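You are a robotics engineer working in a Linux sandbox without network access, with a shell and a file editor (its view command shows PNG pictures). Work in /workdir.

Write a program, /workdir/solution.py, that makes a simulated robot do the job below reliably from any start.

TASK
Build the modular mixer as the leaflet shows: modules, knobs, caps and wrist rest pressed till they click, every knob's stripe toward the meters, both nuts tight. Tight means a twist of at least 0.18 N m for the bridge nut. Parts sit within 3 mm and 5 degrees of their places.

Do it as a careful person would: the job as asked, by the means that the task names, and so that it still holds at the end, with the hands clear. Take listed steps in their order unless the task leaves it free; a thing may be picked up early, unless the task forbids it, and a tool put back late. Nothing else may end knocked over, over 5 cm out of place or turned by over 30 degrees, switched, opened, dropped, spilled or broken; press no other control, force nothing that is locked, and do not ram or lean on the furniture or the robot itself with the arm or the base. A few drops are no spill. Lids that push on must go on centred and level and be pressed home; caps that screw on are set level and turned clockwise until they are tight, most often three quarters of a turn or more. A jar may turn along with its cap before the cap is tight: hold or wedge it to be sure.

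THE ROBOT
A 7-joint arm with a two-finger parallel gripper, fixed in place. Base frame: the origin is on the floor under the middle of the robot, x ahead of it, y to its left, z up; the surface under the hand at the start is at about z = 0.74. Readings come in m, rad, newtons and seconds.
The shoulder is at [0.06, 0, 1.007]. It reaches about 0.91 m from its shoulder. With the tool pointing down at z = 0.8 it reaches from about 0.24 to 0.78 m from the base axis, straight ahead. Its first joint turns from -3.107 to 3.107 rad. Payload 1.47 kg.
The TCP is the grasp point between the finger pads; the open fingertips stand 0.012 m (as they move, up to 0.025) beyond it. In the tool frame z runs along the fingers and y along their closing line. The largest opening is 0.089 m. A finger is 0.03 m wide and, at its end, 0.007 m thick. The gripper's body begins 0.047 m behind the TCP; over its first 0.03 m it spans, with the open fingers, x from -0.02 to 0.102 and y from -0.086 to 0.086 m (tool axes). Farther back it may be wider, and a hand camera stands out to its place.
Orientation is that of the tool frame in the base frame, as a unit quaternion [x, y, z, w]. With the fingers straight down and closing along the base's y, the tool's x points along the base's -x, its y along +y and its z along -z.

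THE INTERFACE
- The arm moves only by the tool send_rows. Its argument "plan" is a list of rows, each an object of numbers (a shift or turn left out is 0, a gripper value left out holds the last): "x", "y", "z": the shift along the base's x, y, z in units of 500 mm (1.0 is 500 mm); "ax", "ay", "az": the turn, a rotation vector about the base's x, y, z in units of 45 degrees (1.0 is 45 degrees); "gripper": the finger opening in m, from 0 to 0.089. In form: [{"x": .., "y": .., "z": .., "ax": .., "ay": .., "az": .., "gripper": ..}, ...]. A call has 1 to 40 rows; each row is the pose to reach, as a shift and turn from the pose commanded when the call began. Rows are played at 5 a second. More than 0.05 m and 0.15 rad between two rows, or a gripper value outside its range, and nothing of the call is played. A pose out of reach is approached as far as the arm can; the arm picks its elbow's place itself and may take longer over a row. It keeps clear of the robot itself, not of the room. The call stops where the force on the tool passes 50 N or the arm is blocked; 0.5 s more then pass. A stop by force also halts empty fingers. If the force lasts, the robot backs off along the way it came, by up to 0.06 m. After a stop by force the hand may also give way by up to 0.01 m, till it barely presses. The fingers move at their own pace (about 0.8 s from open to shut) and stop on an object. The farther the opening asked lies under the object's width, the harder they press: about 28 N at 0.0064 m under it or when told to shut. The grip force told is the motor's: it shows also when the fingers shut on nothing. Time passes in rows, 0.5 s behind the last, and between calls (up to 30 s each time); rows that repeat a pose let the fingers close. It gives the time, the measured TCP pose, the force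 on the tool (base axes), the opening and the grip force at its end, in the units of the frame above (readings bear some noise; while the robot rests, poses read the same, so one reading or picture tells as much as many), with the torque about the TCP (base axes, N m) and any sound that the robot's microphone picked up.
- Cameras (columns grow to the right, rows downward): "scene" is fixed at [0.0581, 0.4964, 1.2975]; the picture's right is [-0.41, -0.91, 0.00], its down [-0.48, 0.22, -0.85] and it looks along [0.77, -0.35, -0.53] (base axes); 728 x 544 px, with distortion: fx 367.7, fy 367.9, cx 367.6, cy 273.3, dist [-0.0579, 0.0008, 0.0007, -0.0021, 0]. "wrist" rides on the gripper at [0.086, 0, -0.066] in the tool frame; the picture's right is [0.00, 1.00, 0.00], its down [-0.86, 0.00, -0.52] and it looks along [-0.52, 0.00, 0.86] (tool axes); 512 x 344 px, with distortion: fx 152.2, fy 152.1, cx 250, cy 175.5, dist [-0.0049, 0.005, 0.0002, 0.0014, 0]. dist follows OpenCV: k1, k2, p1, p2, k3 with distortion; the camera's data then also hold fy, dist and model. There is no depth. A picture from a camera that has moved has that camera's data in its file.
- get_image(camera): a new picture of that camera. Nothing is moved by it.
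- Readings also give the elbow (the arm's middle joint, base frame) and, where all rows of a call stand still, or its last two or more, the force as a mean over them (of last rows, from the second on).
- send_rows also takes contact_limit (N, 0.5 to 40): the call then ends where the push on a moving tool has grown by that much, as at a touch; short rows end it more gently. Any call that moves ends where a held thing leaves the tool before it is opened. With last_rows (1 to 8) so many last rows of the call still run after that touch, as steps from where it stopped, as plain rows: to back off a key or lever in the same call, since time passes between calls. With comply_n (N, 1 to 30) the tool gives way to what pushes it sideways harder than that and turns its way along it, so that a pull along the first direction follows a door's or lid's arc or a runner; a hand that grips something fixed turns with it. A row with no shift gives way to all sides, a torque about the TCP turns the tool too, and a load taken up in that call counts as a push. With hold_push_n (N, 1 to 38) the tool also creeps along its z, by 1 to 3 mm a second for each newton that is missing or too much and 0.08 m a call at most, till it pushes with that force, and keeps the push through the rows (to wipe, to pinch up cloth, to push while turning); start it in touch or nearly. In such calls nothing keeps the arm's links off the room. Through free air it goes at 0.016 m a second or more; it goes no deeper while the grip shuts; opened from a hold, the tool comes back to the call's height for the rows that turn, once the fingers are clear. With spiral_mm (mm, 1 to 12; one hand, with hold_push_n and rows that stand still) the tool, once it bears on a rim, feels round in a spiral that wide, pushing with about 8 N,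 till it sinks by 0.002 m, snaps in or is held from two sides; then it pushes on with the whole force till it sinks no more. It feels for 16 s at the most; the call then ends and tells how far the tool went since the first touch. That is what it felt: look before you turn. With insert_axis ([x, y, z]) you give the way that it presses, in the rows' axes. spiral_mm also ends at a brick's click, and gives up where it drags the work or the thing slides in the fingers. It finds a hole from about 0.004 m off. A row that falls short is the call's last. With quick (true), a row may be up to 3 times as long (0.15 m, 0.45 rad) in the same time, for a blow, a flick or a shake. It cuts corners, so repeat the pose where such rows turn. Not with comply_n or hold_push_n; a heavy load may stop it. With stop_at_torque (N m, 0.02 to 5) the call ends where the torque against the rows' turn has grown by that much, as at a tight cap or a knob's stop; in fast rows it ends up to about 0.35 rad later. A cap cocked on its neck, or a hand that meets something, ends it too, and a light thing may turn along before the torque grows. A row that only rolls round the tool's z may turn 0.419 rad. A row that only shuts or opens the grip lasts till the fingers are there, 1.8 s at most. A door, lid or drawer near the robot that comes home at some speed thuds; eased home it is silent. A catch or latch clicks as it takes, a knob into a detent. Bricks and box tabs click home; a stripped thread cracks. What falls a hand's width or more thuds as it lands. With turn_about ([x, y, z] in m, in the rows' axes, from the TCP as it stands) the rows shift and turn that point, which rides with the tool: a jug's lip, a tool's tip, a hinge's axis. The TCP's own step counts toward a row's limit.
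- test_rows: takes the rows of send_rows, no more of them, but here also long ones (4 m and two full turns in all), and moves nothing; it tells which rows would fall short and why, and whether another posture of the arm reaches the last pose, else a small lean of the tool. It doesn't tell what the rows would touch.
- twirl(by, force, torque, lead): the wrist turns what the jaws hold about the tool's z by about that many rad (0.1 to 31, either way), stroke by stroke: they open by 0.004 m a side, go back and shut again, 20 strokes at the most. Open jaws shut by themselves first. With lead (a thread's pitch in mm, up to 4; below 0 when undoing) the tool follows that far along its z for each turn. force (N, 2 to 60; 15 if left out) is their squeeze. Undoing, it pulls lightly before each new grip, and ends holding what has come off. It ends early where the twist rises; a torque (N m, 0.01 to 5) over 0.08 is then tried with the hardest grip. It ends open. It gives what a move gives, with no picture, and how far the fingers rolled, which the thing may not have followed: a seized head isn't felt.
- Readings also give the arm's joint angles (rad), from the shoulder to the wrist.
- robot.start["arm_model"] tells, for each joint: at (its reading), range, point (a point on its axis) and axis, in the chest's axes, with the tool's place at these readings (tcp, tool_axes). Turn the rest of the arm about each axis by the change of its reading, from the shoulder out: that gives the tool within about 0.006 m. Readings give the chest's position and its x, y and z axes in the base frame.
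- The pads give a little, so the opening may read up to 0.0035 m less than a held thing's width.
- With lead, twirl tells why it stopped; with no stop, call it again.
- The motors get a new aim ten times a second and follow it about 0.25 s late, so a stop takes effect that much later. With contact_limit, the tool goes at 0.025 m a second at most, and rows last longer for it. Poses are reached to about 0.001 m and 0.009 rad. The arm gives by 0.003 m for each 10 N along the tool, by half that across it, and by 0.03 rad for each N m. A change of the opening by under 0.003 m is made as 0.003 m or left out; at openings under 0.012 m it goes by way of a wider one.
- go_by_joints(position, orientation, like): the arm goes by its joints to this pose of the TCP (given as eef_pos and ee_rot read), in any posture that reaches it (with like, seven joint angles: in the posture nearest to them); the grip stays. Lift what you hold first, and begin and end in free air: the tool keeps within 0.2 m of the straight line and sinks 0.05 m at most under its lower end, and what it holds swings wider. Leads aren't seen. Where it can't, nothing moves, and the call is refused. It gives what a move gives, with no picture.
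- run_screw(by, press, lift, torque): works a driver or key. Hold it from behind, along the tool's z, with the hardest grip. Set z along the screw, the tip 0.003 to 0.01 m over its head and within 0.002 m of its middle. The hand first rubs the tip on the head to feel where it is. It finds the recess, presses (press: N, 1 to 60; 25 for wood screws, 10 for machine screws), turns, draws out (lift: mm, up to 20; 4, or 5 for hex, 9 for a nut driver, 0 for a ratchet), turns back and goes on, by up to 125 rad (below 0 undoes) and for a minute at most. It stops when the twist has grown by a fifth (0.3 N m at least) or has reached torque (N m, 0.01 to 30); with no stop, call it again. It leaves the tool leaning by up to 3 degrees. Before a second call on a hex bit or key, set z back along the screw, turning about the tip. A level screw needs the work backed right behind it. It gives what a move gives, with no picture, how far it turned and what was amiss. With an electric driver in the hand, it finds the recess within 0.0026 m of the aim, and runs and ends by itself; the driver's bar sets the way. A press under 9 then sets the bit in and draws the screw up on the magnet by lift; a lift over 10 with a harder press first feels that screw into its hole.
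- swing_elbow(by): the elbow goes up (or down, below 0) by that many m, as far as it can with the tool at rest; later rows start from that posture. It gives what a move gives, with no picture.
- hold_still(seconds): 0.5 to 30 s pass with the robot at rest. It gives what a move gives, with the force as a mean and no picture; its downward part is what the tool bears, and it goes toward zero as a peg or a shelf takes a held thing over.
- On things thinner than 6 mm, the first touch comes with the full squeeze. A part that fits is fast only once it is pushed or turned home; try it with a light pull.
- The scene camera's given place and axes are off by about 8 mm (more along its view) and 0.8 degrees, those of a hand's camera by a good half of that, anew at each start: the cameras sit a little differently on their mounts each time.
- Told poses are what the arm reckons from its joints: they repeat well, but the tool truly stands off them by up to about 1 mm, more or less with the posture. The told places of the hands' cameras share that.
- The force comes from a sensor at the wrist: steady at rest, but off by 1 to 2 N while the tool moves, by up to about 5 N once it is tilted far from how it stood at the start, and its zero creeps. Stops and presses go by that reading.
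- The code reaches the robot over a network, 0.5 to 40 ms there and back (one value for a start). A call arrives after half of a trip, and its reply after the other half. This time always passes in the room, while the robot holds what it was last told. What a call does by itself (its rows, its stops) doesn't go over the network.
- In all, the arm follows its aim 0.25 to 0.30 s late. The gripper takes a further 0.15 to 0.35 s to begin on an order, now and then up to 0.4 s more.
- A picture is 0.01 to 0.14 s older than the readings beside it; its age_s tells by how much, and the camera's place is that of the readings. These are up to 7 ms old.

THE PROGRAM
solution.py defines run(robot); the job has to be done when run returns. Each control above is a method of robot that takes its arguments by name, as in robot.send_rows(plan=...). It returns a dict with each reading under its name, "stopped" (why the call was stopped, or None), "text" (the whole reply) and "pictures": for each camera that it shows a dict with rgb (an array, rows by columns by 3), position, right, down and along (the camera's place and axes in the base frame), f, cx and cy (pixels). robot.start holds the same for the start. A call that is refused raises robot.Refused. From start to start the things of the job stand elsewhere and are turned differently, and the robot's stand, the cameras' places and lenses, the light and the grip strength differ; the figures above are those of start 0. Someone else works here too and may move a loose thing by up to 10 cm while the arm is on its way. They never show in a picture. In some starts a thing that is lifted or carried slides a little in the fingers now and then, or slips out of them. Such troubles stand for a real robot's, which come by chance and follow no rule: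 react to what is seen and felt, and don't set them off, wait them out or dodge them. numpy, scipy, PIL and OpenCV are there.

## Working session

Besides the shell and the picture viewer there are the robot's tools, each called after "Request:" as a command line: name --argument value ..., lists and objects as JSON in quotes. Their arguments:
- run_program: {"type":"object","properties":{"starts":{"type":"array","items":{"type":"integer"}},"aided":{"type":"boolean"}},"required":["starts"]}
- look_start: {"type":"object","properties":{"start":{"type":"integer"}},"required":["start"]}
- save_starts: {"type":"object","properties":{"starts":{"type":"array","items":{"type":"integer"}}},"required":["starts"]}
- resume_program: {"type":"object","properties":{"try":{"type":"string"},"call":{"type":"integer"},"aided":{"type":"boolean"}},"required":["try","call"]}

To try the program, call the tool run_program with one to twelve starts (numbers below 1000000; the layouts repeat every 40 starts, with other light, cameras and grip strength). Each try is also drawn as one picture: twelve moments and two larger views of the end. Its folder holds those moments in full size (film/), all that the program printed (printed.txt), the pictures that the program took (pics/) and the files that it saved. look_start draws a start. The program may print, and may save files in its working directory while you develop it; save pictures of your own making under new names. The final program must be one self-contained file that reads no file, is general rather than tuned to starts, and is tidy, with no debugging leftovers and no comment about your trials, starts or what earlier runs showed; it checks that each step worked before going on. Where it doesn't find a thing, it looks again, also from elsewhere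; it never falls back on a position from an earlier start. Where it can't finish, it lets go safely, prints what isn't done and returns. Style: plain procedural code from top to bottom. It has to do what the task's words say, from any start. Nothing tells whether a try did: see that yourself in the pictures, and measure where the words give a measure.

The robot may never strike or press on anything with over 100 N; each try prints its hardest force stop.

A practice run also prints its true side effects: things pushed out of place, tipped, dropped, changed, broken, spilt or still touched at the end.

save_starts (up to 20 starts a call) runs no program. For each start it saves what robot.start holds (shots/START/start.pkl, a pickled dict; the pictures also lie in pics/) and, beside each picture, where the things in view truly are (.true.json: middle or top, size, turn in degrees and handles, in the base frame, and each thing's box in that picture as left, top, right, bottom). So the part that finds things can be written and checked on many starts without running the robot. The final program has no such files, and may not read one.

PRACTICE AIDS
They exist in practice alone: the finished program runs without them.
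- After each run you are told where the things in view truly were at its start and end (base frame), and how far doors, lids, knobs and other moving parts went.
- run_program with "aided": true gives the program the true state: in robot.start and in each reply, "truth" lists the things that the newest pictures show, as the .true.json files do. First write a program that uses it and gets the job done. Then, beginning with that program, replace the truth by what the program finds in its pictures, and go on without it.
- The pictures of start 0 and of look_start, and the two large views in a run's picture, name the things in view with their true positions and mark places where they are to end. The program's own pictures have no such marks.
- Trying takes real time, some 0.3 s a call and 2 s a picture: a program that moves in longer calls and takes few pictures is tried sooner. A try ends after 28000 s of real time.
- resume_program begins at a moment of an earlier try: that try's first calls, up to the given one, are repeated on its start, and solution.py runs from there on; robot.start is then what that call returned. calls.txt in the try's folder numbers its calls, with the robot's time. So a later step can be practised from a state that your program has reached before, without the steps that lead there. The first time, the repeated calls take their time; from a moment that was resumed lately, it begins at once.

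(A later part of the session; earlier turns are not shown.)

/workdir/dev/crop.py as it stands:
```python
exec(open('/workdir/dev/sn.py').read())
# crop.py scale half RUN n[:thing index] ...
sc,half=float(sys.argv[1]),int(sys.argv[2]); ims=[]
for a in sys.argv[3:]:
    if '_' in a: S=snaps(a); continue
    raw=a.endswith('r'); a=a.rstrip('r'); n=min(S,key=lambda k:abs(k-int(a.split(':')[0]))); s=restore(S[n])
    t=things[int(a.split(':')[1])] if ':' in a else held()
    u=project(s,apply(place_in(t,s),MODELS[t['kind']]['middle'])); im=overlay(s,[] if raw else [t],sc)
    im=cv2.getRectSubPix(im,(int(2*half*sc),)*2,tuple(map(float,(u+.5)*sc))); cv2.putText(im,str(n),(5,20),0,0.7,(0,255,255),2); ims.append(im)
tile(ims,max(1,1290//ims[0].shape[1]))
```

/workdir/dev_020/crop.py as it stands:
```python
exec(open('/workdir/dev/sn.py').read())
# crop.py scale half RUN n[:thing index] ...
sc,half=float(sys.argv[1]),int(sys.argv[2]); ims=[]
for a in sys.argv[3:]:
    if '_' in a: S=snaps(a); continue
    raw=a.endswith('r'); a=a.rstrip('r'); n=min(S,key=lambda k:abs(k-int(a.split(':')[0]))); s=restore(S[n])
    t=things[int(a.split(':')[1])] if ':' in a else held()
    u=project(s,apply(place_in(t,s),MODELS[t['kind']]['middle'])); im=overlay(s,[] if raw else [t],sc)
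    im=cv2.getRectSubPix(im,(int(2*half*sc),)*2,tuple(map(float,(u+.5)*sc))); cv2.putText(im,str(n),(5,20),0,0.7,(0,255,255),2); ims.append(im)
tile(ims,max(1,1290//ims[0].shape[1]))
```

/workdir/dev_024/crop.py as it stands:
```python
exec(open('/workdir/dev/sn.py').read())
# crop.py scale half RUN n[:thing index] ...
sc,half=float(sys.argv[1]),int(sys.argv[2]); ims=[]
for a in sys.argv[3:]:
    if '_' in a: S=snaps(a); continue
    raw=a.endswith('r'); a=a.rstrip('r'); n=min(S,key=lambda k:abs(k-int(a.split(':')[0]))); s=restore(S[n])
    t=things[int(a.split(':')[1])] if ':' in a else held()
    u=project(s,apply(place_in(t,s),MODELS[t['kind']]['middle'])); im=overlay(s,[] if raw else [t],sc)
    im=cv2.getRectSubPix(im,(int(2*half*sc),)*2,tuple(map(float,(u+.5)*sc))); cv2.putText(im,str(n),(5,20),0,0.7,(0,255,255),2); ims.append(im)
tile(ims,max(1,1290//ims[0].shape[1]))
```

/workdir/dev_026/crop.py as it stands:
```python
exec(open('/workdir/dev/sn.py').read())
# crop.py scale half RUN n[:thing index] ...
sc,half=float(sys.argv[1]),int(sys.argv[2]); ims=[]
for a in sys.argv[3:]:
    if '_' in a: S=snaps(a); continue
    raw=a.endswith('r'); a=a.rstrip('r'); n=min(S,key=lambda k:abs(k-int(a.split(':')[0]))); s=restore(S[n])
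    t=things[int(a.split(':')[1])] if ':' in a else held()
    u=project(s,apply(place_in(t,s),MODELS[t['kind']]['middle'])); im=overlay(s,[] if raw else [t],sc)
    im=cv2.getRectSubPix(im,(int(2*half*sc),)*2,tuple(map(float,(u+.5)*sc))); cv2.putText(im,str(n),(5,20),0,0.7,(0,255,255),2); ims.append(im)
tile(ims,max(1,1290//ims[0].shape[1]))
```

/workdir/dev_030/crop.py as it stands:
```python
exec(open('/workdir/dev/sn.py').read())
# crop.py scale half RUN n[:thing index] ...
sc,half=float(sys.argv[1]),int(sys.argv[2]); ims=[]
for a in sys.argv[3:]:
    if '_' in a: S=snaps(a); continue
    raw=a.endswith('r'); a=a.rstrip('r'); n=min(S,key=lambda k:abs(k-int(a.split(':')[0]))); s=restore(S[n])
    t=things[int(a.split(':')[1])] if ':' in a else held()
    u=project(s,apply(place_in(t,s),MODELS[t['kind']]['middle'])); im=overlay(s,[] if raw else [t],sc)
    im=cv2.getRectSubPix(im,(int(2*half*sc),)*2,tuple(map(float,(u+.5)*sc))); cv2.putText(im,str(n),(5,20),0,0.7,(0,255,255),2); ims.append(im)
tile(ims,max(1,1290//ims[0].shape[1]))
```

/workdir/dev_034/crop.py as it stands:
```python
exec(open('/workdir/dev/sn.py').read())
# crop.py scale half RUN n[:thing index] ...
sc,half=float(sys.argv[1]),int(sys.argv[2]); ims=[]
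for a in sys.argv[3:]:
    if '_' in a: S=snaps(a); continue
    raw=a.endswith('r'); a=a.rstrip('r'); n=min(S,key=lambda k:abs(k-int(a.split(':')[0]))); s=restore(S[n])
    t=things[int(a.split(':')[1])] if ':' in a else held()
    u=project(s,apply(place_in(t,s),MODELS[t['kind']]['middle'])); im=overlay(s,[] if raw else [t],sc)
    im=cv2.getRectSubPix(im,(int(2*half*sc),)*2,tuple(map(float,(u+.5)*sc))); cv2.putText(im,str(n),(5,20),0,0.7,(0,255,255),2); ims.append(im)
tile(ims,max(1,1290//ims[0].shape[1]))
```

```bash
cd /workdir; cat dev/lg.sh; sh dev/lg.sh 035_start271 555 761 110 | cut -c1-130 | awk 'NR<=150'
```

```text
#!/bin/sh
# lg.sh RUN from to : compact log between call numbers
awk -v a=${2:-0} -v b=${3:-99999} '{ if (match($0,/^  #[0-9]+/)) n=substr($0,4,RLENGTH-3)+0; if (n>=a && n<=b) print }' /workdir/runs/$1/log.txt | sed -e 's/ joints allow a turn about the tool.s z of: \[[^]]*\]//' -e 's/; the commanded pose now lies.*//' -e "s/'contact_limit': /cl/; s/'hold_push_n': /hp/; s/ J[-0-9.,]*//; s/ j7 [-0-9.]* j3 [-0-9.]*//; s/ j7 [-0-9.]*//; s/^ *//" | cut -c1-${4:-200}
#555 9 t1178 p[592.3 -183.2 805.2] F[-0.5 0.3 -0.1] Tz-0.01 w72.8 g0
confirm @556 nut20.gold True 0.81 (592.0 -183.3 740.0|-0.0 -0.0 0.0) moved 0.4 
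#557 2 t1180 p[592.7 -183.1 805.5] F[-0.2 0.4 -0.3] Tz-0.01 w38.1 g0
#558 3 t1181 p[592.7 -182.7 792.7] F[-0.2 0.7 -0.3] Tz0.01 w38.1 g0
#559 6{cl6} t1183 p[593.2 -183.3 770.6] F[-0.4 0.7 -0.2] Tz-0.02 w38.1 g0
#560 3 t1185 p[593.2 -183.3 770.7] F[-0.6 0.8 0.0] Tz-0.01 w26.0 g28
#561 22 t1186 p[630.5 -108.8 853.5] F[-0.2 0.2 -1.0] Tz-0.02 w0.0 g23 stopped in row 7: the held thing left th
#562 4 t1188 p[630.2 -109.0 903.7] F[-0.5 0.7 -0.4] Tz0.00 w0.0 g22
LOSE nut20.gold (628.8 -109.4 873.0|7.6 0.0 0.0) call 562 by ['advance', 'mount', 'line_up', 'still_held']
#563 3 t1190 p[630.2 -109.0 903.6] F[-0.4 0.8 -0.7] Tz0.00 w34.1 g0
#564 3 t1191 p[630.4 -109.2 954.0] F[-0.5 0.7 -0.7] Tz-0.01 w34.1 g0
lined False 
RECOVER ['nut20.gold'] call 564
#565 21 t1197 p[632.9 -105.4 899.8] F[-0.4 0.4 -0.5] Tz0.00 w88.4 g0
#567 22 t1202 p[623.9 -108.3 900.1] F[-0.5 0.7 -0.4] Tz0.00 w88.4 g0
#569 22 t1207 p[631.1 -113.1 900.1] F[-0.4 0.5 -0.5] Tz-0.01 w88.4 g0
FOUND 1s mount (-2.6 -2.5 -1.2|-0.1 -0.1 -0.4) missing []
frame0.None (576.9 49.1 740.0|-89.8 -0.0 0.0) 
nut20.gold (632.3 -84.0 740.0|-0.0 -0.0 -0.0) 
#571 10 t1211 p[622.5 -127.6 818.3] F[-0.7 0.1 -0.3] Tz-0.01 w88.4 g0
#573 7 t1213 p[629.4 -98.6 817.7] F[-0.7 0.5 -0.4] Tz0.00 w88.4 g0
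#575 27 t1219 p[687.8 -133.9 802.8] F[-0.2 0.5 -0.2] Tz0.00 w88.4 g0
#577 17 t1224 p[613.3 -106.8 817.9] F[-0.2 0.5 -0.2] Tz0.00 w88.4 g0
confirm @578 nut20.gold True 0.57 (632.6 -82.9 756.0|-0.0 0.0 180.0) moved 0.2 
inspect nut20.gold (632.6 -82.9 756.0|-0.0 0.0 180.0) 
ADVANCE nut19.gold tries 0 call 578
#579 21 t1229 p[443.3 -77.2 1001.1] F[-0.4 0.5 -0.5] Tz-0.04 w88.4 g0
#580 go_by_joints t1231 p[443.7 -76.7 999.7] F[-0.1 0.7 -0.4] Tz-0.04 w88.4 g0
#581 25 t1237 p[630.7 -369.0 819.2] F[-0.2 0.6 -0.2] Tz-0.01 w88.4 g0
confirm @582 nut19.gold True 1.01 (705.5 -418.3 740.0|0.0 0.0 0.0) moved 0.0 
inspect nut19.gold (705.5 -418.3 740.0|0.0 0.0 0.0) 
PLAN nut19.gold cost 0.30 w26 tilt 24 spin 0.2 land (544.0 -304.0 740.0|0.0 0.0 0.0) side [ 0.  0. -1.] 1.0s
#583 9 t1242 p[697.7 -413.9 807.1] F[-0.2 0.2 -0.4] Tz-0.01 w72.4 g0
confirm @584 nut19.gold True 0.87 (705.7 -418.3 740.0|0.0 -0.0 -0.0) moved 0.3 
#585 2 t1243 p[697.6 -413.8 808.3] F[-0.2 0.4 -0.7] Tz-0.02 w37.6 g0
#586 3 t1244 p[697.8 -414.2 793.9] F[-0.5 0.3 -0.5] Tz-0.01 w37.6 g0
#587 6{cl6} t1246 p[697.8 -414.1 772.2] F[-0.1 0.3 -0.5] Tz-0.01 w37.6 g0
#588 3 t1248 p[697.8 -414.1 772.2] F[-0.1 0.2 -0.5] Tz0.00 w26.0 g28
#589 15 t1252 p[535.8 -300.1 790.6] F[-0.2 -0.1 -0.6] Tz0.02 w26.0 g28
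#590 12{cl3} t1254 p[536.4 -299.8 772.0] F[0.3 -0.3 1.9] Tz0.02 w26.0 g28
#591 3 t1256 p[535.9 -299.7 770.3] F[-0.4 0.4 -0.5] Tz-0.02 w34.8 g0
#592 4 t1257 p[535.5 -299.8 809.7] F[-0.5 0.0 -0.4] Tz0.01 w34.8 g0
ADVANCE nut19.gold tries 1 call 592
#593 9 t1260 p[503.2 -288.9 819.5] F[-0.4 0.5 -0.1] Tz0.00 w88.9 g0
confirm @594 nut19.gold True 0.83 (544.1 -304.0 740.0|0.0 -0.0 -0.0) moved 0.0 
inspect nut19.gold (544.1 -304.0 740.0|0.0 -0.0 -0.0) 
PLAN nut19.gold cost 0.00 w26 tilt 0 spin 0.2 seat (87.5 106.5 75.0|120.0 0.0 0.0) 0.6s
#595 8 t1264 p[545.6 -304.0 806.3] F[-0.4 0.6 0.0] Tz-0.01 w72.8 g0
confirm @596 nut19.gold True 0.82 (544.4 -304.1 740.0|0.0 -0.0 -0.0) moved 0.4 
#597 2 t1266 p[545.6 -303.9 806.4] F[-0.4 0.5 0.1] Tz0.00 w38.1 g0
#598 3 t1267 p[545.1 -303.7 793.5] F[-0.3 0.8 -0.2] Tz-0.01 w38.1 g0
#599 6{cl6} t1269 p[545.4 -303.4 771.3] F[-0.2 0.5 -0.1] Tz0.02 w38.1 g0
#600 3 t1270 p[545.3 -303.3 771.1] F[-0.2 0.5 0.1] Tz0.01 w26.0 g28
#601 21 t1275 p[684.5 -37.8 868.9] F[-0.3 0.5 -0.8] Tz0.01 w26.0 g28
frame @602 0.69 (0.0 0.2 -0.0|-0.1 -0.0 -0.0) 
grip @602 nut19.gold 0.66 change (0.3 -0.2 -0.4|-0.0 2.4 0.6) 
#603 2 t1277 p[685.3 -37.8 859.9] F[-0.1 0.6 -0.8] Tz0.00 w26.0 g28
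#604 2 t1278 p[685.3 -37.7 859.7] F[-0.4 0.7 -0.9] Tz0.01 w26.0 g28
#605 2 t1278 p[685.3 -37.2 860.3] F[-0.1 0.4 -0.7] Tz0.01 w26.0 g28
#606 2 t1279 p[685.4 -37.3 860.3] F[-0.1 0.4 -0.7] Tz0.00 w26.0 g28
lined True (0.4 0.2 14.9|-0.1 -0.1 0.2)
#607 10{cl3} t1281 p[685.1 -38.4 852.6] F[-0.5 0.0 0.1] Tz-0.01 w26.0 g28 stopped in row 7: TOUCH
above 7.2
#608 6{hp8} t1283 p[685.1 -38.4 852.6] F[-5.4 -0.7 7.7] Tz0.03 w26.0 g28
above 7.2
#609 6{hp4} t1285 p[685.1 -38.4 852.6] F[-2.8 -0.9 3.1] Tz0.01 w26.0 g28
above 7.2
FEED nut19.gold True
#610 twirl{'by': 20, 'force': 15, 'torque': 0.28, 'lead': 1.0} t1350 p[685.5 -37.9 849.6] F[-1.0 0.4 -0.3] Tz0
#611 twirl{'by': 20, 'force': 15, 'torque': 0.28, 'lead': 1.0} t1413 p[685.3 -38.0 848.0] F[-0.5 0.5 -0.1] Tz0
#612 twirl{'by': 20, 'force': 15, 'torque': 0.28, 'lead': 1.0} t1447 p[685.4 -38.3 848.3] F[-0.3 0.7 -0.2] Tz-
#613 2 t1448 p[685.4 -38.1 879.1] F[-0.7 0.5 0.0] Tz0.01 w38.5 g0
#614 2 t1448 p[685.0 -38.3 878.5] F[-0.5 0.4 -0.1] Tz0.02 w38.5 g0
#615 2 t1449 p[684.1 -38.0 878.5] F[-0.5 0.2 -0.5] Tz0.00 w0.0 g23
#616 8{cl3} t1451 p[683.8 -38.0 858.1] F[-0.6 0.7 0.9] Tz0.03 w0.0 g23 stopped in row 8: TOUCH
#617 6{hp4} t1453 p[683.9 -38.0 858.0] F[-2.4 0.6 3.6] Tz0.02 w0.0 g23
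#618 2 t1454 p[684.0 -38.4 885.5] F[-0.8 0.6 -0.1] Tz0.01 w0.0 g23
tamp nut19.gold 2.4
ADVANCE nut20.gold tries 3 call 618
#619 11 t1458 p[590.9 -97.5 818.2] F[-0.6 0.6 -0.3] Tz0.02 w88.9 g0
#621 13 t1462 p[630.1 -96.3 818.0] F[-0.4 0.4 -0.1] Tz0.01 w88.9 g0
#623 27 t1468 p[687.4 -133.1 803.2] F[-0.4 0.4 0.0] Tz0.01 w88.9 g0
#625 17 t1472 p[614.2 -105.4 818.3] F[-0.7 0.6 -0.1] Tz0.02 w88.9 g0
confirm @626 nut20.gold True 0.59 (632.7 -83.1 756.0|-0.0 -0.0 180.0) moved 0.0 
inspect nut20.gold (632.7 -83.1 756.0|-0.0 -0.0 180.0) 
PLAN nut20.gold cost 1.37 w26 tilt 20 spin -1.3 land (592.0 -176.7 758.4|-0.0 0.0 115.0) side [ 0. -1.  0.] 0.
#627 12 t1477 p[632.5 -91.5 809.3] F[-0.4 0.8 0.2] Tz-0.01 w72.8 g0
confirm @628 nut20.gold True 0.58 (632.5 -81.6 756.0|-0.0 -0.0 180.0) moved 1.5 
ADVANCE nut20.gold tries 4 call 628
#629 10 t1480 p[633.2 -80.8 818.6] F[-0.6 0.5 -0.1] Tz0.03 w88.9 g0
#631 7 t1482 p[614.0 -104.4 818.1] F[-0.6 0.6 -0.2] Tz0.00 w88.9 g0
#633 17 t1486 p[688.8 -131.9 803.8] F[-0.5 0.1 0.0] Tz0.01 w88.9 g0
#635 27 t1492 p[629.9 -95.4 818.3] F[-0.4 0.7 0.1] Tz0.03 w88.9 g0
confirm @636 nut20.gold True 0.59 (632.3 -83.1 756.0|0.0 0.0 180.0) moved 0.1 
inspect nut20.gold (632.3 -83.1 756.0|0.0 0.0 180.0) 
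PLAN nut20.gold cost 2.07 w26 tilt 20 spin -1.3 land (592.0 -176.7 758.4|0.0 0.0 115.0) side [ 0. -1.  0.] 0.7
#637 31 t1501 p[632.4 -91.4 809.0] F[0.1 0.6 0.1] Tz0.00 w72.8 g0
confirm @638 nut20.gold True 0.62 (632.5 -82.0 756.0|0.0 0.0 180.0) moved 1.0 
ADVANCE nut20.gold tries 5 call 638
#639 10 t1504 p[633.0 -81.0 818.9] F[-0.2 0.6 -0.3] Tz0.00 w88.9 g0
#641 7 t1506 p[614.0 -105.0 818.6] F[-0.5 0.5 -0.1] Tz0.01 w88.9 g0
#643 17 t1510 p[688.8 -132.0 803.5] F[-0.4 0.7 -0.1] Tz0.01 w88.9 g0
#645 27 t1517 p[630.3 -95.9 818.3] F[-0.5 0.6 -0.3] Tz0.01 w88.9 g0
confirm @646 nut20.gold True 0.60 (632.5 -83.1 756.0|-0.0 -0.0 180.0) moved 0.1 
inspect nut20.gold (632.5 -83.1 756.0|-0.0 -0.0 180.0) 
PLAN nut20.gold cost 2.77 w26 tilt 20 spin -1.3 land (592.0 -176.7 758.4|-0.0 0.0 115.0) side [ 0. -1.  0.] 0.
#647 31 t1525 p[633.1 -91.2 808.8] F[-0.3 0.9 0.2] Tz-0.01 w72.8 g0
confirm @648 nut20.gold True 0.57 (632.3 -82.0 756.0|-0.0 -0.0 180.0) moved 1.1 
ADVANCE nut20.gold tries 6 call 648
#649 10 t1528 p[633.2 -81.1 818.0] F[-0.7 0.8 -0.2] Tz0.01 w88.9 g0
#651 7 t1530 p[614.5 -104.8 818.5] F[-0.2 0.8 -0.3] Tz0.02 w88.9 g0
#653 17 t1534 p[688.8 -132.2 804.1] F[-0.2 0.6 -0.2] Tz0.02 w88.9 g0
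#655 27 t1540 p[630.2 -95.3 818.0] F[-0.6 0.6 -0.5] Tz0.03 w88.9 g0
confirm @656 nut20.gold True 0.60 (632.4 -83.0 756.0|-0.0 0.0 180.0) moved 0.1 
inspect nut20.gold (632.4 -83.0 756.0|-0.0 0.0 180.0) 
PLAN nut20.gold cost 3.47 w26 tilt 20 spin -1.3 land (592.0 -176.7 758.4|-0.0 0.0 115.0) side [ 0. -1.  0.] 0.
#657 31 t1549 p[632.5 -91.3 808.9] F[-0.3 0.8 0.1] Tz-0.01 w72.8 g0
confirm @658 nut20.gold True 0.59 (632.5 -81.7 756.0|-0.0 0.0 180.0) moved 1.4 
ADVANCE nut20.gold tries 7 call 658
#659 10 t1552 p[632.7 -80.9 818.3] F[-0.5 0.6 -0.5] Tz0.01 w88.9 g0
#661 7 t1554 p[613.9 -104.6 818.0] F[-0.7 0.4 -0.4] Tz0.01 w88.9 g0
#663 17 t1558 p[688.2 -131.7 803.9] F[-0.2 0.6 0.0] Tz0.01 w88.9 g0
#665 27 t1564 p[630.6 -95.7 818.2] F[-0.3 0.5 -0.4] Tz0.01 w88.9 g0
confirm @666 nut20.gold True 0.58 (632.8 -83.2 756.0|0.0 0.0 180.0) moved 0.1 
inspect nut20.gold (632.8 -83.2 756.0|0.0 0.0 180.0) 
PLAN nut20.gold cost 4.17 w26 tilt 20 spin -1.3 land (592.0 -176.7 758.4|0.0 0.0 115.0) side [ 0. -1.  0.] 0.7
#667 31 t1573 p[633.2 -90.8 808.8] F[-0.4 0.6 0.0] Tz-0.01 w72.8 g0
confirm @668 nut20.gold True 0.57 (632.4 -81.9 756.0|0.0 0.0 180.0) moved 1.4 
ADVANCE nut20.gold tries 8 call 668
#669 10 t1576 p[632.7 -80.6 818.8] F[-0.4 0.6 -0.1] Tz0.01 w88.9 g0
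#671 7 t1578 p[613.4 -105.1 818.2] F[-0.5 0.8 0.1] Tz0.01 w88.9 g0
#673 17 t1582 p[688.2 -131.9 803.9] F[-0.7 0.9 -0.2] Tz0.00 w88.9 g0
#675 27 t1588 p[629.9 -95.5 818.2] F[-0.5 0.6 -0.4] Tz0.01 w88.9 g0
confirm @676 nut20.gold True 0.60 (632.2 -83.2 756.0|-0.0 -0.0 180.0) moved 0.1 
inspect nut20.gold (632.2 -83.2 756.0|-0.0 -0.0 180.0) 
PLAN nut20.gold cost 4.87 w26 tilt 20 spin -1.3 land (592.0 -176.7 758.4|-0.0 0.0 115.0) side [ 0. -1.  0.] 0.
#677 31 t1597 p[632.2 -90.6 809.5] F[-0.1 0.9 -0.3] Tz0.01 w72.8 g0
confirm @678 nut20.gold True 0.62 (632.3 -82.2 756.0|-0.0 -0.0 180.0) moved 1.0 
ADVANCE nut20.gold tries 9 call 678
#679 10 t1600 p[633.1 -82.1 818.7] F[-0.5 1.0 -0.5] Tz0.02 w88.9 g0
#681 7 t1602 p[614.2 -104.9 818.2] F[-0.8 0.9 -0.5] Tz0.01 w88.9 g0
#683 17 t1606 p[689.0 -131.7 804.1] F[-0.5 0.9 -0.2] Tz0.02 w88.9 g0
#685 27 t1612 p[630.1 -95.4 818.1] F[-0.2 0.5 -0.7] Tz0.02 w88.9 g0
confirm @686 nut20.gold True 0.59 (632.4 -83.4 756.0|-0.0 0.0 180.0) moved 0.1 
inspect nut20.gold (632.4 -83.4 756.0|-0.0 0.0 180.0) 
PLAN nut20.gold cost 5.57 w26 tilt 20 spin -1.3 land (592.0 -176.7 758.4|-0.0 0.0 115.0) side [ 0. -1.  0.] 0.
#687 31 t1621 p[633.1 -91.2 809.1] F[0.1 0.7 0.1] Tz0.02 w72.8 g0
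confirm @688 nut20.gold True 0.61 (632.2 -81.9 756.0|-0.0 0.0 180.0) moved 1.4 
ADVANCE nut20.gold tries 10 call 688
#689 10 t1624 p[632.9 -80.7 817.8] F[-0.3 0.8 -0.7] Tz0.01 w88.9 g0
```

```bash
cd /workdir; grep -n "PATIENCE =" dev/core_*.py; sh dev/lg.sh 035_start271 688 761 140 | grep -v "^#.*w88" | cut -c1-150 | head -70; grep -c ADVANCE runs/03[245]_start*/log.txt | awk -F: '{printf "%s:%s ", substr($1,15,3), $2}'; echo; grep -h "ADVANCE" runs/03[0245]_start*/log.txt | awk '{print $4}' | sort -n | uniq -c
```

```text
dev/core_all.py:19:PATIENCE = 14  # steps that may be spent on one part
dev/core_models.py:19:PATIENCE = 14  # steps that may be spent on one part
confirm @696 nut20.gold True 0.60 (632.5 -83.4 756.0|0.0 -0.0 180.0) moved 0.1 
inspect nut20.gold (632.5 -83.4 756.0|0.0 -0.0 180.0) 
PLAN nut20.gold cost 6.27 w26 tilt 20 spin -1.3 land (592.0 -176.7 758.4|0.0 0.0 115.0) side [ 0. -1.  0.] 0.7s
#697 31 t1645 p[632.6 -91.6 809.3] F[-0.2 1.0 -0.4] Tz0.00 w72.8 g0
confirm @698 nut20.gold True 0.60 (632.5 -82.0 756.0|0.0 -0.0 180.0) moved 1.4 
ADVANCE nut20.gold tries 11 call 698
confirm @706 nut20.gold True 0.58 (632.5 -83.3 756.0|0.0 -0.0 180.0) moved 0.0 
inspect nut20.gold (632.5 -83.3 756.0|0.0 -0.0 180.0) 
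PLAN nut20.gold cost 6.97 w26 tilt 20 spin -1.3 land (592.0 -176.7 758.4|0.0 0.0 115.0) side [ 0. -1.  0.] 0.7s
#707 31 t1669 p[633.4 -91.1 809.2] F[-0.3 0.9 -0.1] Tz0.01 w72.8 g0
confirm @708 nut20.gold True 0.61 (632.5 -82.4 756.0|0.0 -0.0 180.0) moved 0.9 
#709 2 t1671 p[633.4 -91.0 809.2] F[-0.3 0.9 -0.2] Tz0.00 w37.6 g0
#710 2 t1672 p[633.1 -90.7 815.7] F[0.2 1.1 -0.2] Tz0.02 w37.6 g0
#711 10{cl6} t1674 p[633.0 -90.7 771.7] F[-0.1 0.9 0.0] Tz0.01 w37.6 g0
#712 3 t1676 p[632.9 -90.9 771.7] F[-0.5 0.1 -0.1] Tz0.01 w26.0 g28
#713 17 t1680 p[592.5 -165.6 789.8] F[-0.4 0.3 -1.1] Tz0.05 w26.0 g28
#714 12{cl3} t1683 p[592.8 -165.9 772.9] F[-0.1 0.4 -0.7] Tz0.05 w26.0 g28 stopped in row 11: TOUCH
#715 3 t1684 p[592.8 -165.9 772.9] F[-0.5 0.1 -0.6] Tz0.07 w34.8 g0
#716 4 t1686 p[592.2 -165.6 812.4] F[-0.8 0.3 -0.7] Tz0.09 w34.8 g0
ADVANCE nut20.gold tries 12 call 716
confirm @724 nut20.gold True 0.77 (588.4 -170.9 752.8|-176.4 0.0 -90.0) moved 0.1 
inspect nut20.gold (588.4 -170.9 752.8|-176.4 0.0 -90.0) 
PLAN nut20.gold cost 0.74 w26 tilt 30 spin -1.0 land (591.8 -180.6 743.6|-176.4 0.0 -25.0) side [ 0.  0. -1.] 1.0s
#725 31 t1711 p[590.0 -192.3 807.9] F[0.1 0.9 0.1] Tz0.03 w72.8 g0
confirm @726 nut20.gold True 0.88 (588.4 -171.8 752.8|-174.6 0.0 -90.0) moved 1.0 
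#727 2 t1713 p[590.8 -192.3 807.9] F[0.2 0.8 0.1] Tz0.03 w37.6 g0
#728 3 t1714 p[590.9 -192.6 793.8] F[0.5 1.0 0.4] Tz0.05 w37.6 g0
#729 6{cl6} t1716 p[590.8 -192.9 773.1] F[0.3 0.5 0.5] Tz0.03 w37.6 g0
#730 3 t1718 p[590.7 -193.0 773.2] F[0.0 0.4 0.4] Tz0.04 w25.3 g28
#731 15 t1721 p[592.0 -171.2 789.6] F[0.0 0.6 -1.2] Tz0.02 w25.3 g28
#732 12{cl3} t1724 p[591.6 -171.1 774.0] F[0.1 0.5 -0.2] Tz0.00 w25.3 g28 stopped in row 11: TOUCH
#733 3 t1725 p[591.6 -171.1 774.0] F[-0.3 0.4 -0.4] Tz0.05 w34.3 g0
#734 4 t1727 p[590.9 -171.1 813.5] F[0.0 0.7 -1.2] Tz0.01 w34.3 g0
ADVANCE nut20.gold tries 13 call 734
confirm @736 nut20.gold True 0.88 (592.7 -176.5 740.0|-0.0 0.0 0.0) moved 0.0 
inspect nut20.gold (592.7 -176.5 740.0|-0.0 0.0 0.0) 
PLAN nut20.gold cost 0.00 w26 tilt 0 spin -0.1 seat (-87.5 106.5 75.0|120.0 0.0 0.0) 0.6s
#737 16 t1736 p[592.7 -176.8 805.1] F[-0.3 0.8 -0.7] Tz0.02 w72.4 g0
confirm @738 nut20.gold True 0.82 (591.9 -177.0 740.0|-0.0 0.0 0.0) moved 0.9 
#739 2 t1737 p[592.1 -176.4 805.7] F[-0.2 0.8 -0.7] Tz0.02 w37.6 g0
#740 3 t1738 p[592.3 -176.3 792.7] F[-0.3 0.8 -0.4] Tz0.01 w37.6 g0
#741 6{cl6} t1740 p[591.9 -176.0 770.2] F[-0.1 0.5 -0.1] Tz0.02 w37.6 g0
#742 3 t1742 p[592.0 -176.0 770.4] F[0.0 0.8 0.3] Tz0.02 w25.5 g28
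#743 24 t1747 p[683.0 137.1 866.9] F[-0.1 0.7 -1.3] Tz0.00 w25.5 g28
frame @744 0.64 (0.4 -0.5 0.0|0.1 -0.0 -0.0) 
grip @744 nut20.gold 0.66 change (0.7 -0.2 -0.8|0.0 1.8 0.1) 
#745 2 t1749 p[682.8 137.2 858.7] F[0.1 1.1 -1.0] Tz0.02 w25.5 g28
#746 2 t1750 p[683.8 136.8 858.0] F[0.3 0.8 -0.8] Tz0.01 w25.5 g28
#747 2 t1750 p[682.8 137.1 858.5] F[0.0 0.9 -0.9] Tz0.01 w25.5 g28
#748 2 t1751 p[683.5 136.9 857.8] F[0.0 0.8 -0.9] Tz0.01 w25.5 g28
lined True (0.5 -0.0 13.4|-0.2 -0.5 0.3)
#749 10{cl3} t1753 p[683.8 137.4 851.8] F[0.1 0.8 0.1] Tz0.02 w25.3 g28 stopped in row 5: TOUCH
above 7.4
#750 6{hp8} t1755 p[683.8 137.4 851.8] F[-2.8 1.0 6.8] Tz0.01 w25.3 g28
above 7.4
#751 6{hp4} t1756 p[683.8 137.4 851.8] F[-0.5 1.6 2.4] Tz-0.01 w25.3 g28
above 7.4
FEED nut20.gold True
#752 twirl{'by': 20, 'force': 15, 'torque': 0.28, 'lead': 1.0} t1820 p[684.8 137.5 849.7] F[0.2 0.9 0.0] Tz0.01 w38.5 g0 fingers rolled: 18.
#753 twirl{'by': 20, 'force': 15, 'torque': 0.28, 'lead': 1.0} t1881 p[684.9 137.6 846.3] F[-0.2 0.7 0.1] Tz0.02 w38.5 g0 fingers rolled: 15
#754 twirl{'by': 20, 'force': 15, 'torque': 0.28, 'lead': 1.0} t1915 p[685.4 137.8 846.2] F[-0.3 1.0 0.1] Tz0.01 w38.5 g0 fingers rolled: 3.
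#755 2 t1916 p[684.8 137.8 876.7] F[-0.5 0.8 0.0] Tz0.00 w38.5 g0
#756 2 t1917 p[684.7 137.6 876.0] F[-0.5 0.7 0.0] Tz-0.01 w38.5 g0
#757 2 t1918 p[683.5 136.8 876.1] F[-0.3 0.8 0.1] Tz0.00 w0.0 g22
#758 7{cl3} t1920 p[683.1 136.7 857.8] F[-0.8 0.8 0.5] Tz-0.01 w0.0 g22 stopped in row 7: TOUCH
#759 6{hp4} t1922 p[683.4 136.7 857.7] F[-2.9 0.4 4.3] Tz-0.01 w0.0 g23
#760 2 t1923 p[683.1 137.2 884.5] F[-0.2 0.8 0.0] Tz0.01 w0.0 g23
tamp nut20.gold 2.3
259:28 260:22 261:22 262:24 263:25 264:29 265:23 266:22 267:27 268:26 269:25 270:26 271:39 272:27 273:22 274:34 275:25 276:26 277:23 278:26 279:25 280:26 281:23 282:24 271:42 274:27 283:22 284:21 285:22 286:22 287:21 288:23 289:23 290:31 291:24 292:24 
    954 0
    148 1
     46 2
     18 3
      8 4
      5 5
      5 6
      5 7
      5 8
      4 9
      4 10
      4 11
      4 12
      4 13
```

```bash
cd /workdir; export OMP_NUM_THREADS=1; python3 dev/crop.py 4 60 035_start271 626 628 622 624 2>&1 | tail -3
```

```text
                      ~~~~~~~~^^^^^
  File "<string>", line 405, in place_in
TypeError: argument of type 'NoneType' is not iterable
```

```bash
cd /workdir; grep -E "ADVANCE.* tries (3|4|8) " runs/03[0245]_start*/log.txt | sed 's/runs.//; s/.log.txt//'; sed -n 1,200p dev/core_arm.py
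```

```text
030_start239:ADVANCE module3.None tries 3 call 134
030_start240:ADVANCE module3.mic tries 3 call 116
030_start242:ADVANCE module4.line tries 4 call 145
030_start244:ADVANCE module2.None tries 3 call 153
030_start245:ADVANCE knob8.red tries 3 call 289
030_start246:ADVANCE nut20.gold tries 3 call 526
030_start247:ADVANCE module3.None tries 3 call 111
032_start259:ADVANCE module4.line tries 3 call 148
032_start270:ADVANCE module4.mic tries 3 call 111
032_start270:ADVANCE module4.mic tries 4 call 127
034_start271:ADVANCE nut19.gold tries 3 call 514
034_start271:ADVANCE nut20.gold tries 3 call 560
034_start271:ADVANCE nut20.gold tries 4 call 564
034_start271:ADVANCE nut20.gold tries 8 call 580
034_start272:ADVANCE module2.None tries 3 call 108
034_start272:ADVANCE module2.None tries 4 call 126
034_start274:ADVANCE module3.None tries 3 call 145
034_start274:ADVANCE bridge17.None tries 3 call 418
034_start274:ADVANCE bridge17.None tries 4 call 422
034_start274:ADVANCE bridge17.None tries 8 call 438
034_start275:ADVANCE cap16.white tries 3 call 420
035_start271:ADVANCE module2.None tries 3 call 131
035_start271:ADVANCE module2.None tries 4 call 144
035_start271:ADVANCE module2.None tries 8 call 189
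035_start271:ADVANCE nut20.gold tries 3 call 618
035_start271:ADVANCE nut20.gold tries 4 call 628
035_start271:ADVANCE nut20.gold tries 8 call 668
035_start274:ADVANCE module3.None tries 3 call 144
035_start290:ADVANCE bridge17.None tries 3 call 404
035_start290:ADVANCE bridge17.None tries 4 call 406
035_start290:ADVANCE bridge17.None tries 8 call 414


# ---------------------------------------------------------------- the arm

SHOULDER = np.array([0.06, 0.0, 1.007])
WIDE = 0.089


def wrist(position, axis):
    """The wrist's distance from the shoulder, and where the tool's x points when the last joint is at zero."""
    p = position - 0.247 * axis - SHOULDER
    out = p - axis * (p @ axis)
    return np.hypot(np.linalg.norm(out) - 0.076, p @ axis), out / np.linalg.norm(out)


def spin_of(tool):
    out = wrist(tool[:3, 3], tool[:3, 2])[1]
    return np.arctan2(np.cross(tool[:3, 0], out) @ tool[:3, 2], out @ tool[:3, 0])


def tool_at(position, axis, spin):
    axis = axis / np.linalg.norm(axis)
    out = wrist(position, axis)[1]
    x = out * np.cos(spin) + np.cross(out, axis) * np.sin(spin)
    return pose(position, np.column_stack([x, np.cross(axis, x), axis]))


def reachable(tool, spare=0.0):
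    stretch = wrist(tool[:3, 3], tool[:3, 2])[0]
    behind_tool = tool[:3, 3] - 0.2 * tool[:3, 2]
    return (0.16 < stretch < 0.644 - spare and abs(spin_of(tool)) < 2.9 - 12 * spare
            and min(np.hypot(*tool[:2, 3]), np.hypot(*behind_tool[:2])) > 0.23 + spare)


def take_reading(reply):
    state["reply"], state["width"] = reply, reply["width"]
    state["tool"] = pose(reply["eef_pos"] + state["bias"], Rotation.from_quat(reply["ee_rot"]).as_matrix())
    if "heard" in reply["text"]:
        state["heard"] += reply["text"].split("heard")[1].splitlines()[0]
    return reply


def play(poses, opening=None, **limits):
    """Send poses as rows; returns why the arm stopped early, or None."""
    for first in range(0, len(poses), 40):
        rows, aim = [], state["aim"]
        for target in poses[first:first + 40]:
            values = np.r_[(target[:3, 3] - aim[:3, 3]) / 0.5, turn_between(aim, target) / (np.pi / 4)]
            rows.append(dict(zip(("x", "y", "z", "ax", "ay", "az"), values.tolist())))
            if opening is not None:
                rows[-1]["gripper"] = float(opening)
        reply = take_reading(state["robot"].send_rows(plan=rows, **limits))
        stopped = reply["stopped"] or ("out of reach" if "out of reach" in reply["text"] else None)
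        astray = np.linalg.norm(state["tool"][:3, 3] - target[:3, 3]) > 0.002
        state["aim"] = state["tool"] if stopped or astray or "hold_push_n" in limits else target
        if stopped:
            return stopped
    return None


def straight(a, b, step=0.04, turn_step=0.13):
    shift, turn = b[:3, 3] - a[:3, 3], turn_between(a, b)
    count = int(max(np.linalg.norm(shift) / step, np.linalg.norm(turn) / turn_step)) + 1
    return [nudged(a, shift * s, turn * s) for s in np.arange(1, count + 1) / count]


def move(target, opening=None, step=0.04, **limits):
    return play(straight(state["aim"], target, step) + [target], opening, **limits)


def set_grip(opening):
    return play([state["aim"]] * 3, opening)


def settle(target, within):
    """Reach a pose closely, by aiming off by what is left over."""
    stopped = move(target, step=0.01)
    for _ in range(3):
        shift, turn = target[:3, 3] - state["tool"][:3, 3], turn_between(state["tool"], target)
        if stopped or np.linalg.norm(shift[:2]) < within and np.linalg.norm(turn) < 8 * within:
            break
        stopped = move(nudged(state["aim"], shift * (0.8, 0.8, 0), turn))
    return stopped


def polar(tool):
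    """A tool pose as azimuth, radius, height, its axis seen from that azimuth, and the last joint's angle."""
    azimuth = heading(tool[:3, 3])
    return np.r_[azimuth, np.hypot(*tool[:2, 3]), tool[2, 3], tool[:3, 2] @ flat(0, 0, azimuth)[:3, :3], spin_of(tool)]


def from_polar(v):
    turn = flat(0, 0, v[0])[:3, :3]
    return tool_at(turn @ (v[1], 0, v[2]), turn @ v[3:6], v[6])


def sweep(a, b):
    """Poses from one polar pose to another, on an arc round the base."""
    count = 1
    while True:
        poses = [from_polar(v) for v in np.linspace(a, b, count + 1)]
        worst = max(max(np.linalg.norm(p[:3, 3] - q[:3, 3]) / 0.022, np.linalg.norm(turn_between(p, q)) / 0.13)
                    for p, q in zip(poses, poses[1:]))
        if worst < 1 and abs(a[6] - b[6]) < 2 * count:
            return poses
        count = max(count + 1, int(count * min(worst, 4)))


def look():
    """A picture from the hand's camera."""
    shot = make_shot(state["robot"].get_image(camera="wrist")["pictures"]["wrist"], state["width"])
    change = shot["tool"][:3, 3] - state["tool"][:3, 3]
    state["bias"], state["aim"], state["tool"] = state["bias"] + change, shifted(state["aim"], change), shot["tool"]
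    return shot


def outward(azimuth, radius, height, tilt, spin=0.0):
    return from_polar(np.array([azimuth, radius, height, np.sin(tilt), 0, -np.cos(tilt), spin]))


def unwind(azimuth):
    """Go high over the table in the plain posture, with the elbow up and the last joint near its middle."""
    for height in (1.0, 0.98, 1.03):
        target = outward(azimuth, 0.45, height, 0.3)
        with suppress(state["robot"].Refused):
            take_reading(state["robot"].go_by_joints(
                position=(target[:3, 3] - state["bias"]).tolist(),
                orientation=Rotation.from_matrix(target[:3, :3]).as_quat().tolist(),
                like=[float(heading(target[:3, 3] - SHOULDER)), 0.0, 0.0, 2.0, 0.0, 1.0, 0.0]))
            state["aim"] = state["tool"]
            return
```

```bash
cd /workdir; sh dev/lg.sh 035_start271 95 215 150 | grep -v "^#" | cut -c1-150 | head -90
```

```text
confirm @97 module3.line True 0.60 (545.2 292.3 739.8|103.7 -0.0 0.0) moved 0.9 
frame @103 0.62 (0.1 -0.9 -0.0|0.4 -0.0 0.0) 
grip @103 module3.line 0.65 change (0.9 0.2 -0.6|0.0 -0.5 -0.0) 
lined True (-0.1 0.1 40.8|0.2 0.1 0.4)
above 26.7
above 18.6
above 9.2
FEED module3.line True
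PRESS module3.line True : snap
ADVANCE module2.None tries 0 call 113
confirm @115 module2.None True 0.75 (640.2 519.6 759.9|-117.3 -87.5 -0.0) moved 0.0 
inspect module2.None (640.2 519.6 759.9|-117.3 -87.5 -0.0) 
PLAN module2.None cost 1.48 w37 tilt 27 spin -1.4 land (523.2 276.8 759.9|-137.3 -87.5 0.0) side [-1.  0. -0.] 1.2s
confirm @117 module2.None True 0.80 (640.3 519.7 759.9|-117.5 -87.5 -0.0) moved 0.2 
ADVANCE module2.None tries 1 call 121
LOSE module2.None (651.9 533.8 759.9|-120.9 -87.5 -0.0) call 123 by ['advance', 'inspect', 'confirm']
confirm @123 module2.None False 0.26 None  
RECOVER ['module2.None'] call 123
FOUND 6s mount (-2.6 -2.5 -1.2|-0.1 -0.1 -0.4) missing []
frame0.None (576.5 49.3 740.0|-89.7 0.0 0.0) 
module2.None (693.9 518.2 759.9|-116.8 -87.5 -0.0) 
confirm @131 module2.None True 0.74 (694.6 518.8 759.9|-116.7 -87.5 0.0) moved 0.0 
inspect module2.None (694.6 518.8 759.9|-116.7 -87.5 0.0) 
ADVANCE module2.None tries 3 call 131
confirm @133 module2.None True 0.74 (694.7 518.6 759.9|-116.7 -87.5 0.0) moved 0.0 
inspect module2.None (694.7 518.6 759.9|-116.7 -87.5 0.0) 
PLAN module2.None cost 2.15 w37 tilt 41 spin -1.4 land (523.4 276.6 759.9|-136.7 -87.5 -0.0) side [-1.  0. -0.] 1.0s
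confirm @135 module2.None True 0.76 (695.0 519.5 759.9|-116.6 -87.5 0.0) moved 0.9 
ADVANCE module2.None tries 4 call 144
confirm @146 module2.None True 0.87 (523.7 275.5 759.9|-137.5 -87.5 -0.0) moved 0.0 
inspect module2.None (523.7 275.5 759.9|-137.5 -87.5 -0.0) 
PLAN module2.None cost 2.13 w37 tilt 3 spin -1.4 land (552.6 289.6 751.5|-157.5 -36.0 -0.0) side [ 0.  0. -1.] 0.8s
confirm @148 module2.None True 0.79 (523.9 275.5 759.9|-137.3 -87.5 -0.0) moved 0.1 
ADVANCE module2.None tries 5 call 156
LOSE module2.None (551.3 282.7 739.8|26.6 -0.0 -0.0) call 158 by ['advance', 'inspect', 'confirm']
confirm @158 module2.None False 0.36 None  
RECOVER ['module2.None'] call 158
FOUND 5s mount (-2.6 -2.5 -1.2|-0.1 -0.1 -0.4) missing []
frame0.None (576.5 49.3 740.0|-89.7 0.0 0.0) 
module2.None (556.8 291.4 753.4|-152.9 -45.7 -0.4) 
confirm @170 module2.None True 0.80 (556.7 291.6 753.4|-153.0 -45.7 -0.4) moved 0.0 
inspect module2.None (556.7 291.6 753.4|-153.0 -45.7 -0.4) 
ADVANCE module2.None tries 7 call 170
confirm @178 module2.None True 0.82 (556.6 291.6 753.4|-153.0 -45.7 -0.4) moved 0.0 
inspect module2.None (556.6 291.6 753.4|-153.0 -45.7 -0.4) 
PLAN module2.None cost 1.30 w8 tilt 1 spin -0.1 land (544.0 296.0 739.8|-153.2 0.0 0.0) side [ 0.  0. -1.] 0.6s
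confirm @180 module2.None True 0.89 (556.5 291.3 753.4|-153.3 -45.7 -0.4) moved 0.4 
ADVANCE module2.None tries 8 call 189
confirm @191 module2.None True 0.79 (542.4 296.5 739.8|-153.3 0.0 -0.0) moved 0.0 
inspect module2.mic (542.4 296.5 739.8|-153.3 0.0 -0.0) 
PLAN module2.mic cost 0.00 w8 tilt 0 spin -0.1 seat (-66.0 -2.0 7.7|0.0 0.0 0.0) 0.3s
confirm @193 module2.mic True 0.79 (542.4 296.6 739.8|-153.2 -0.0 -0.0) moved 0.1 
frame @199 0.76 (0.1 0.6 0.0|-0.2 0.0 0.0) 
grip @199 module2.mic 0.63 change (0.7 -0.2 -0.8|-0.1 0.5 0.0) 
lined True (0.2 0.6 39.8|0.2 -0.3 -0.1)
above 27.7
above 18.6
above 9.1
FEED module2.mic True
PRESS module2.mic True : snap
ADVANCE knob8.red tries 0 call 209
confirm @213 knob8.red True 0.98 (420.2 -71.4 740.0|124.2 -0.0 -0.0) moved 0.0 
inspect knob8.red (420.2 -71.4 740.0|124.2 -0.0 -0.0) 
PLAN knob8.red cost 0.15 w18 tilt 0 spin -2.7 seat (66.0 60.0 46.2|0.0 0.0 0.0) 0.3s
confirm @215 knob8.red True 0.90 (420.3 -71.6 740.0|124.5 -0.0 -0.0) moved 0.2 
```

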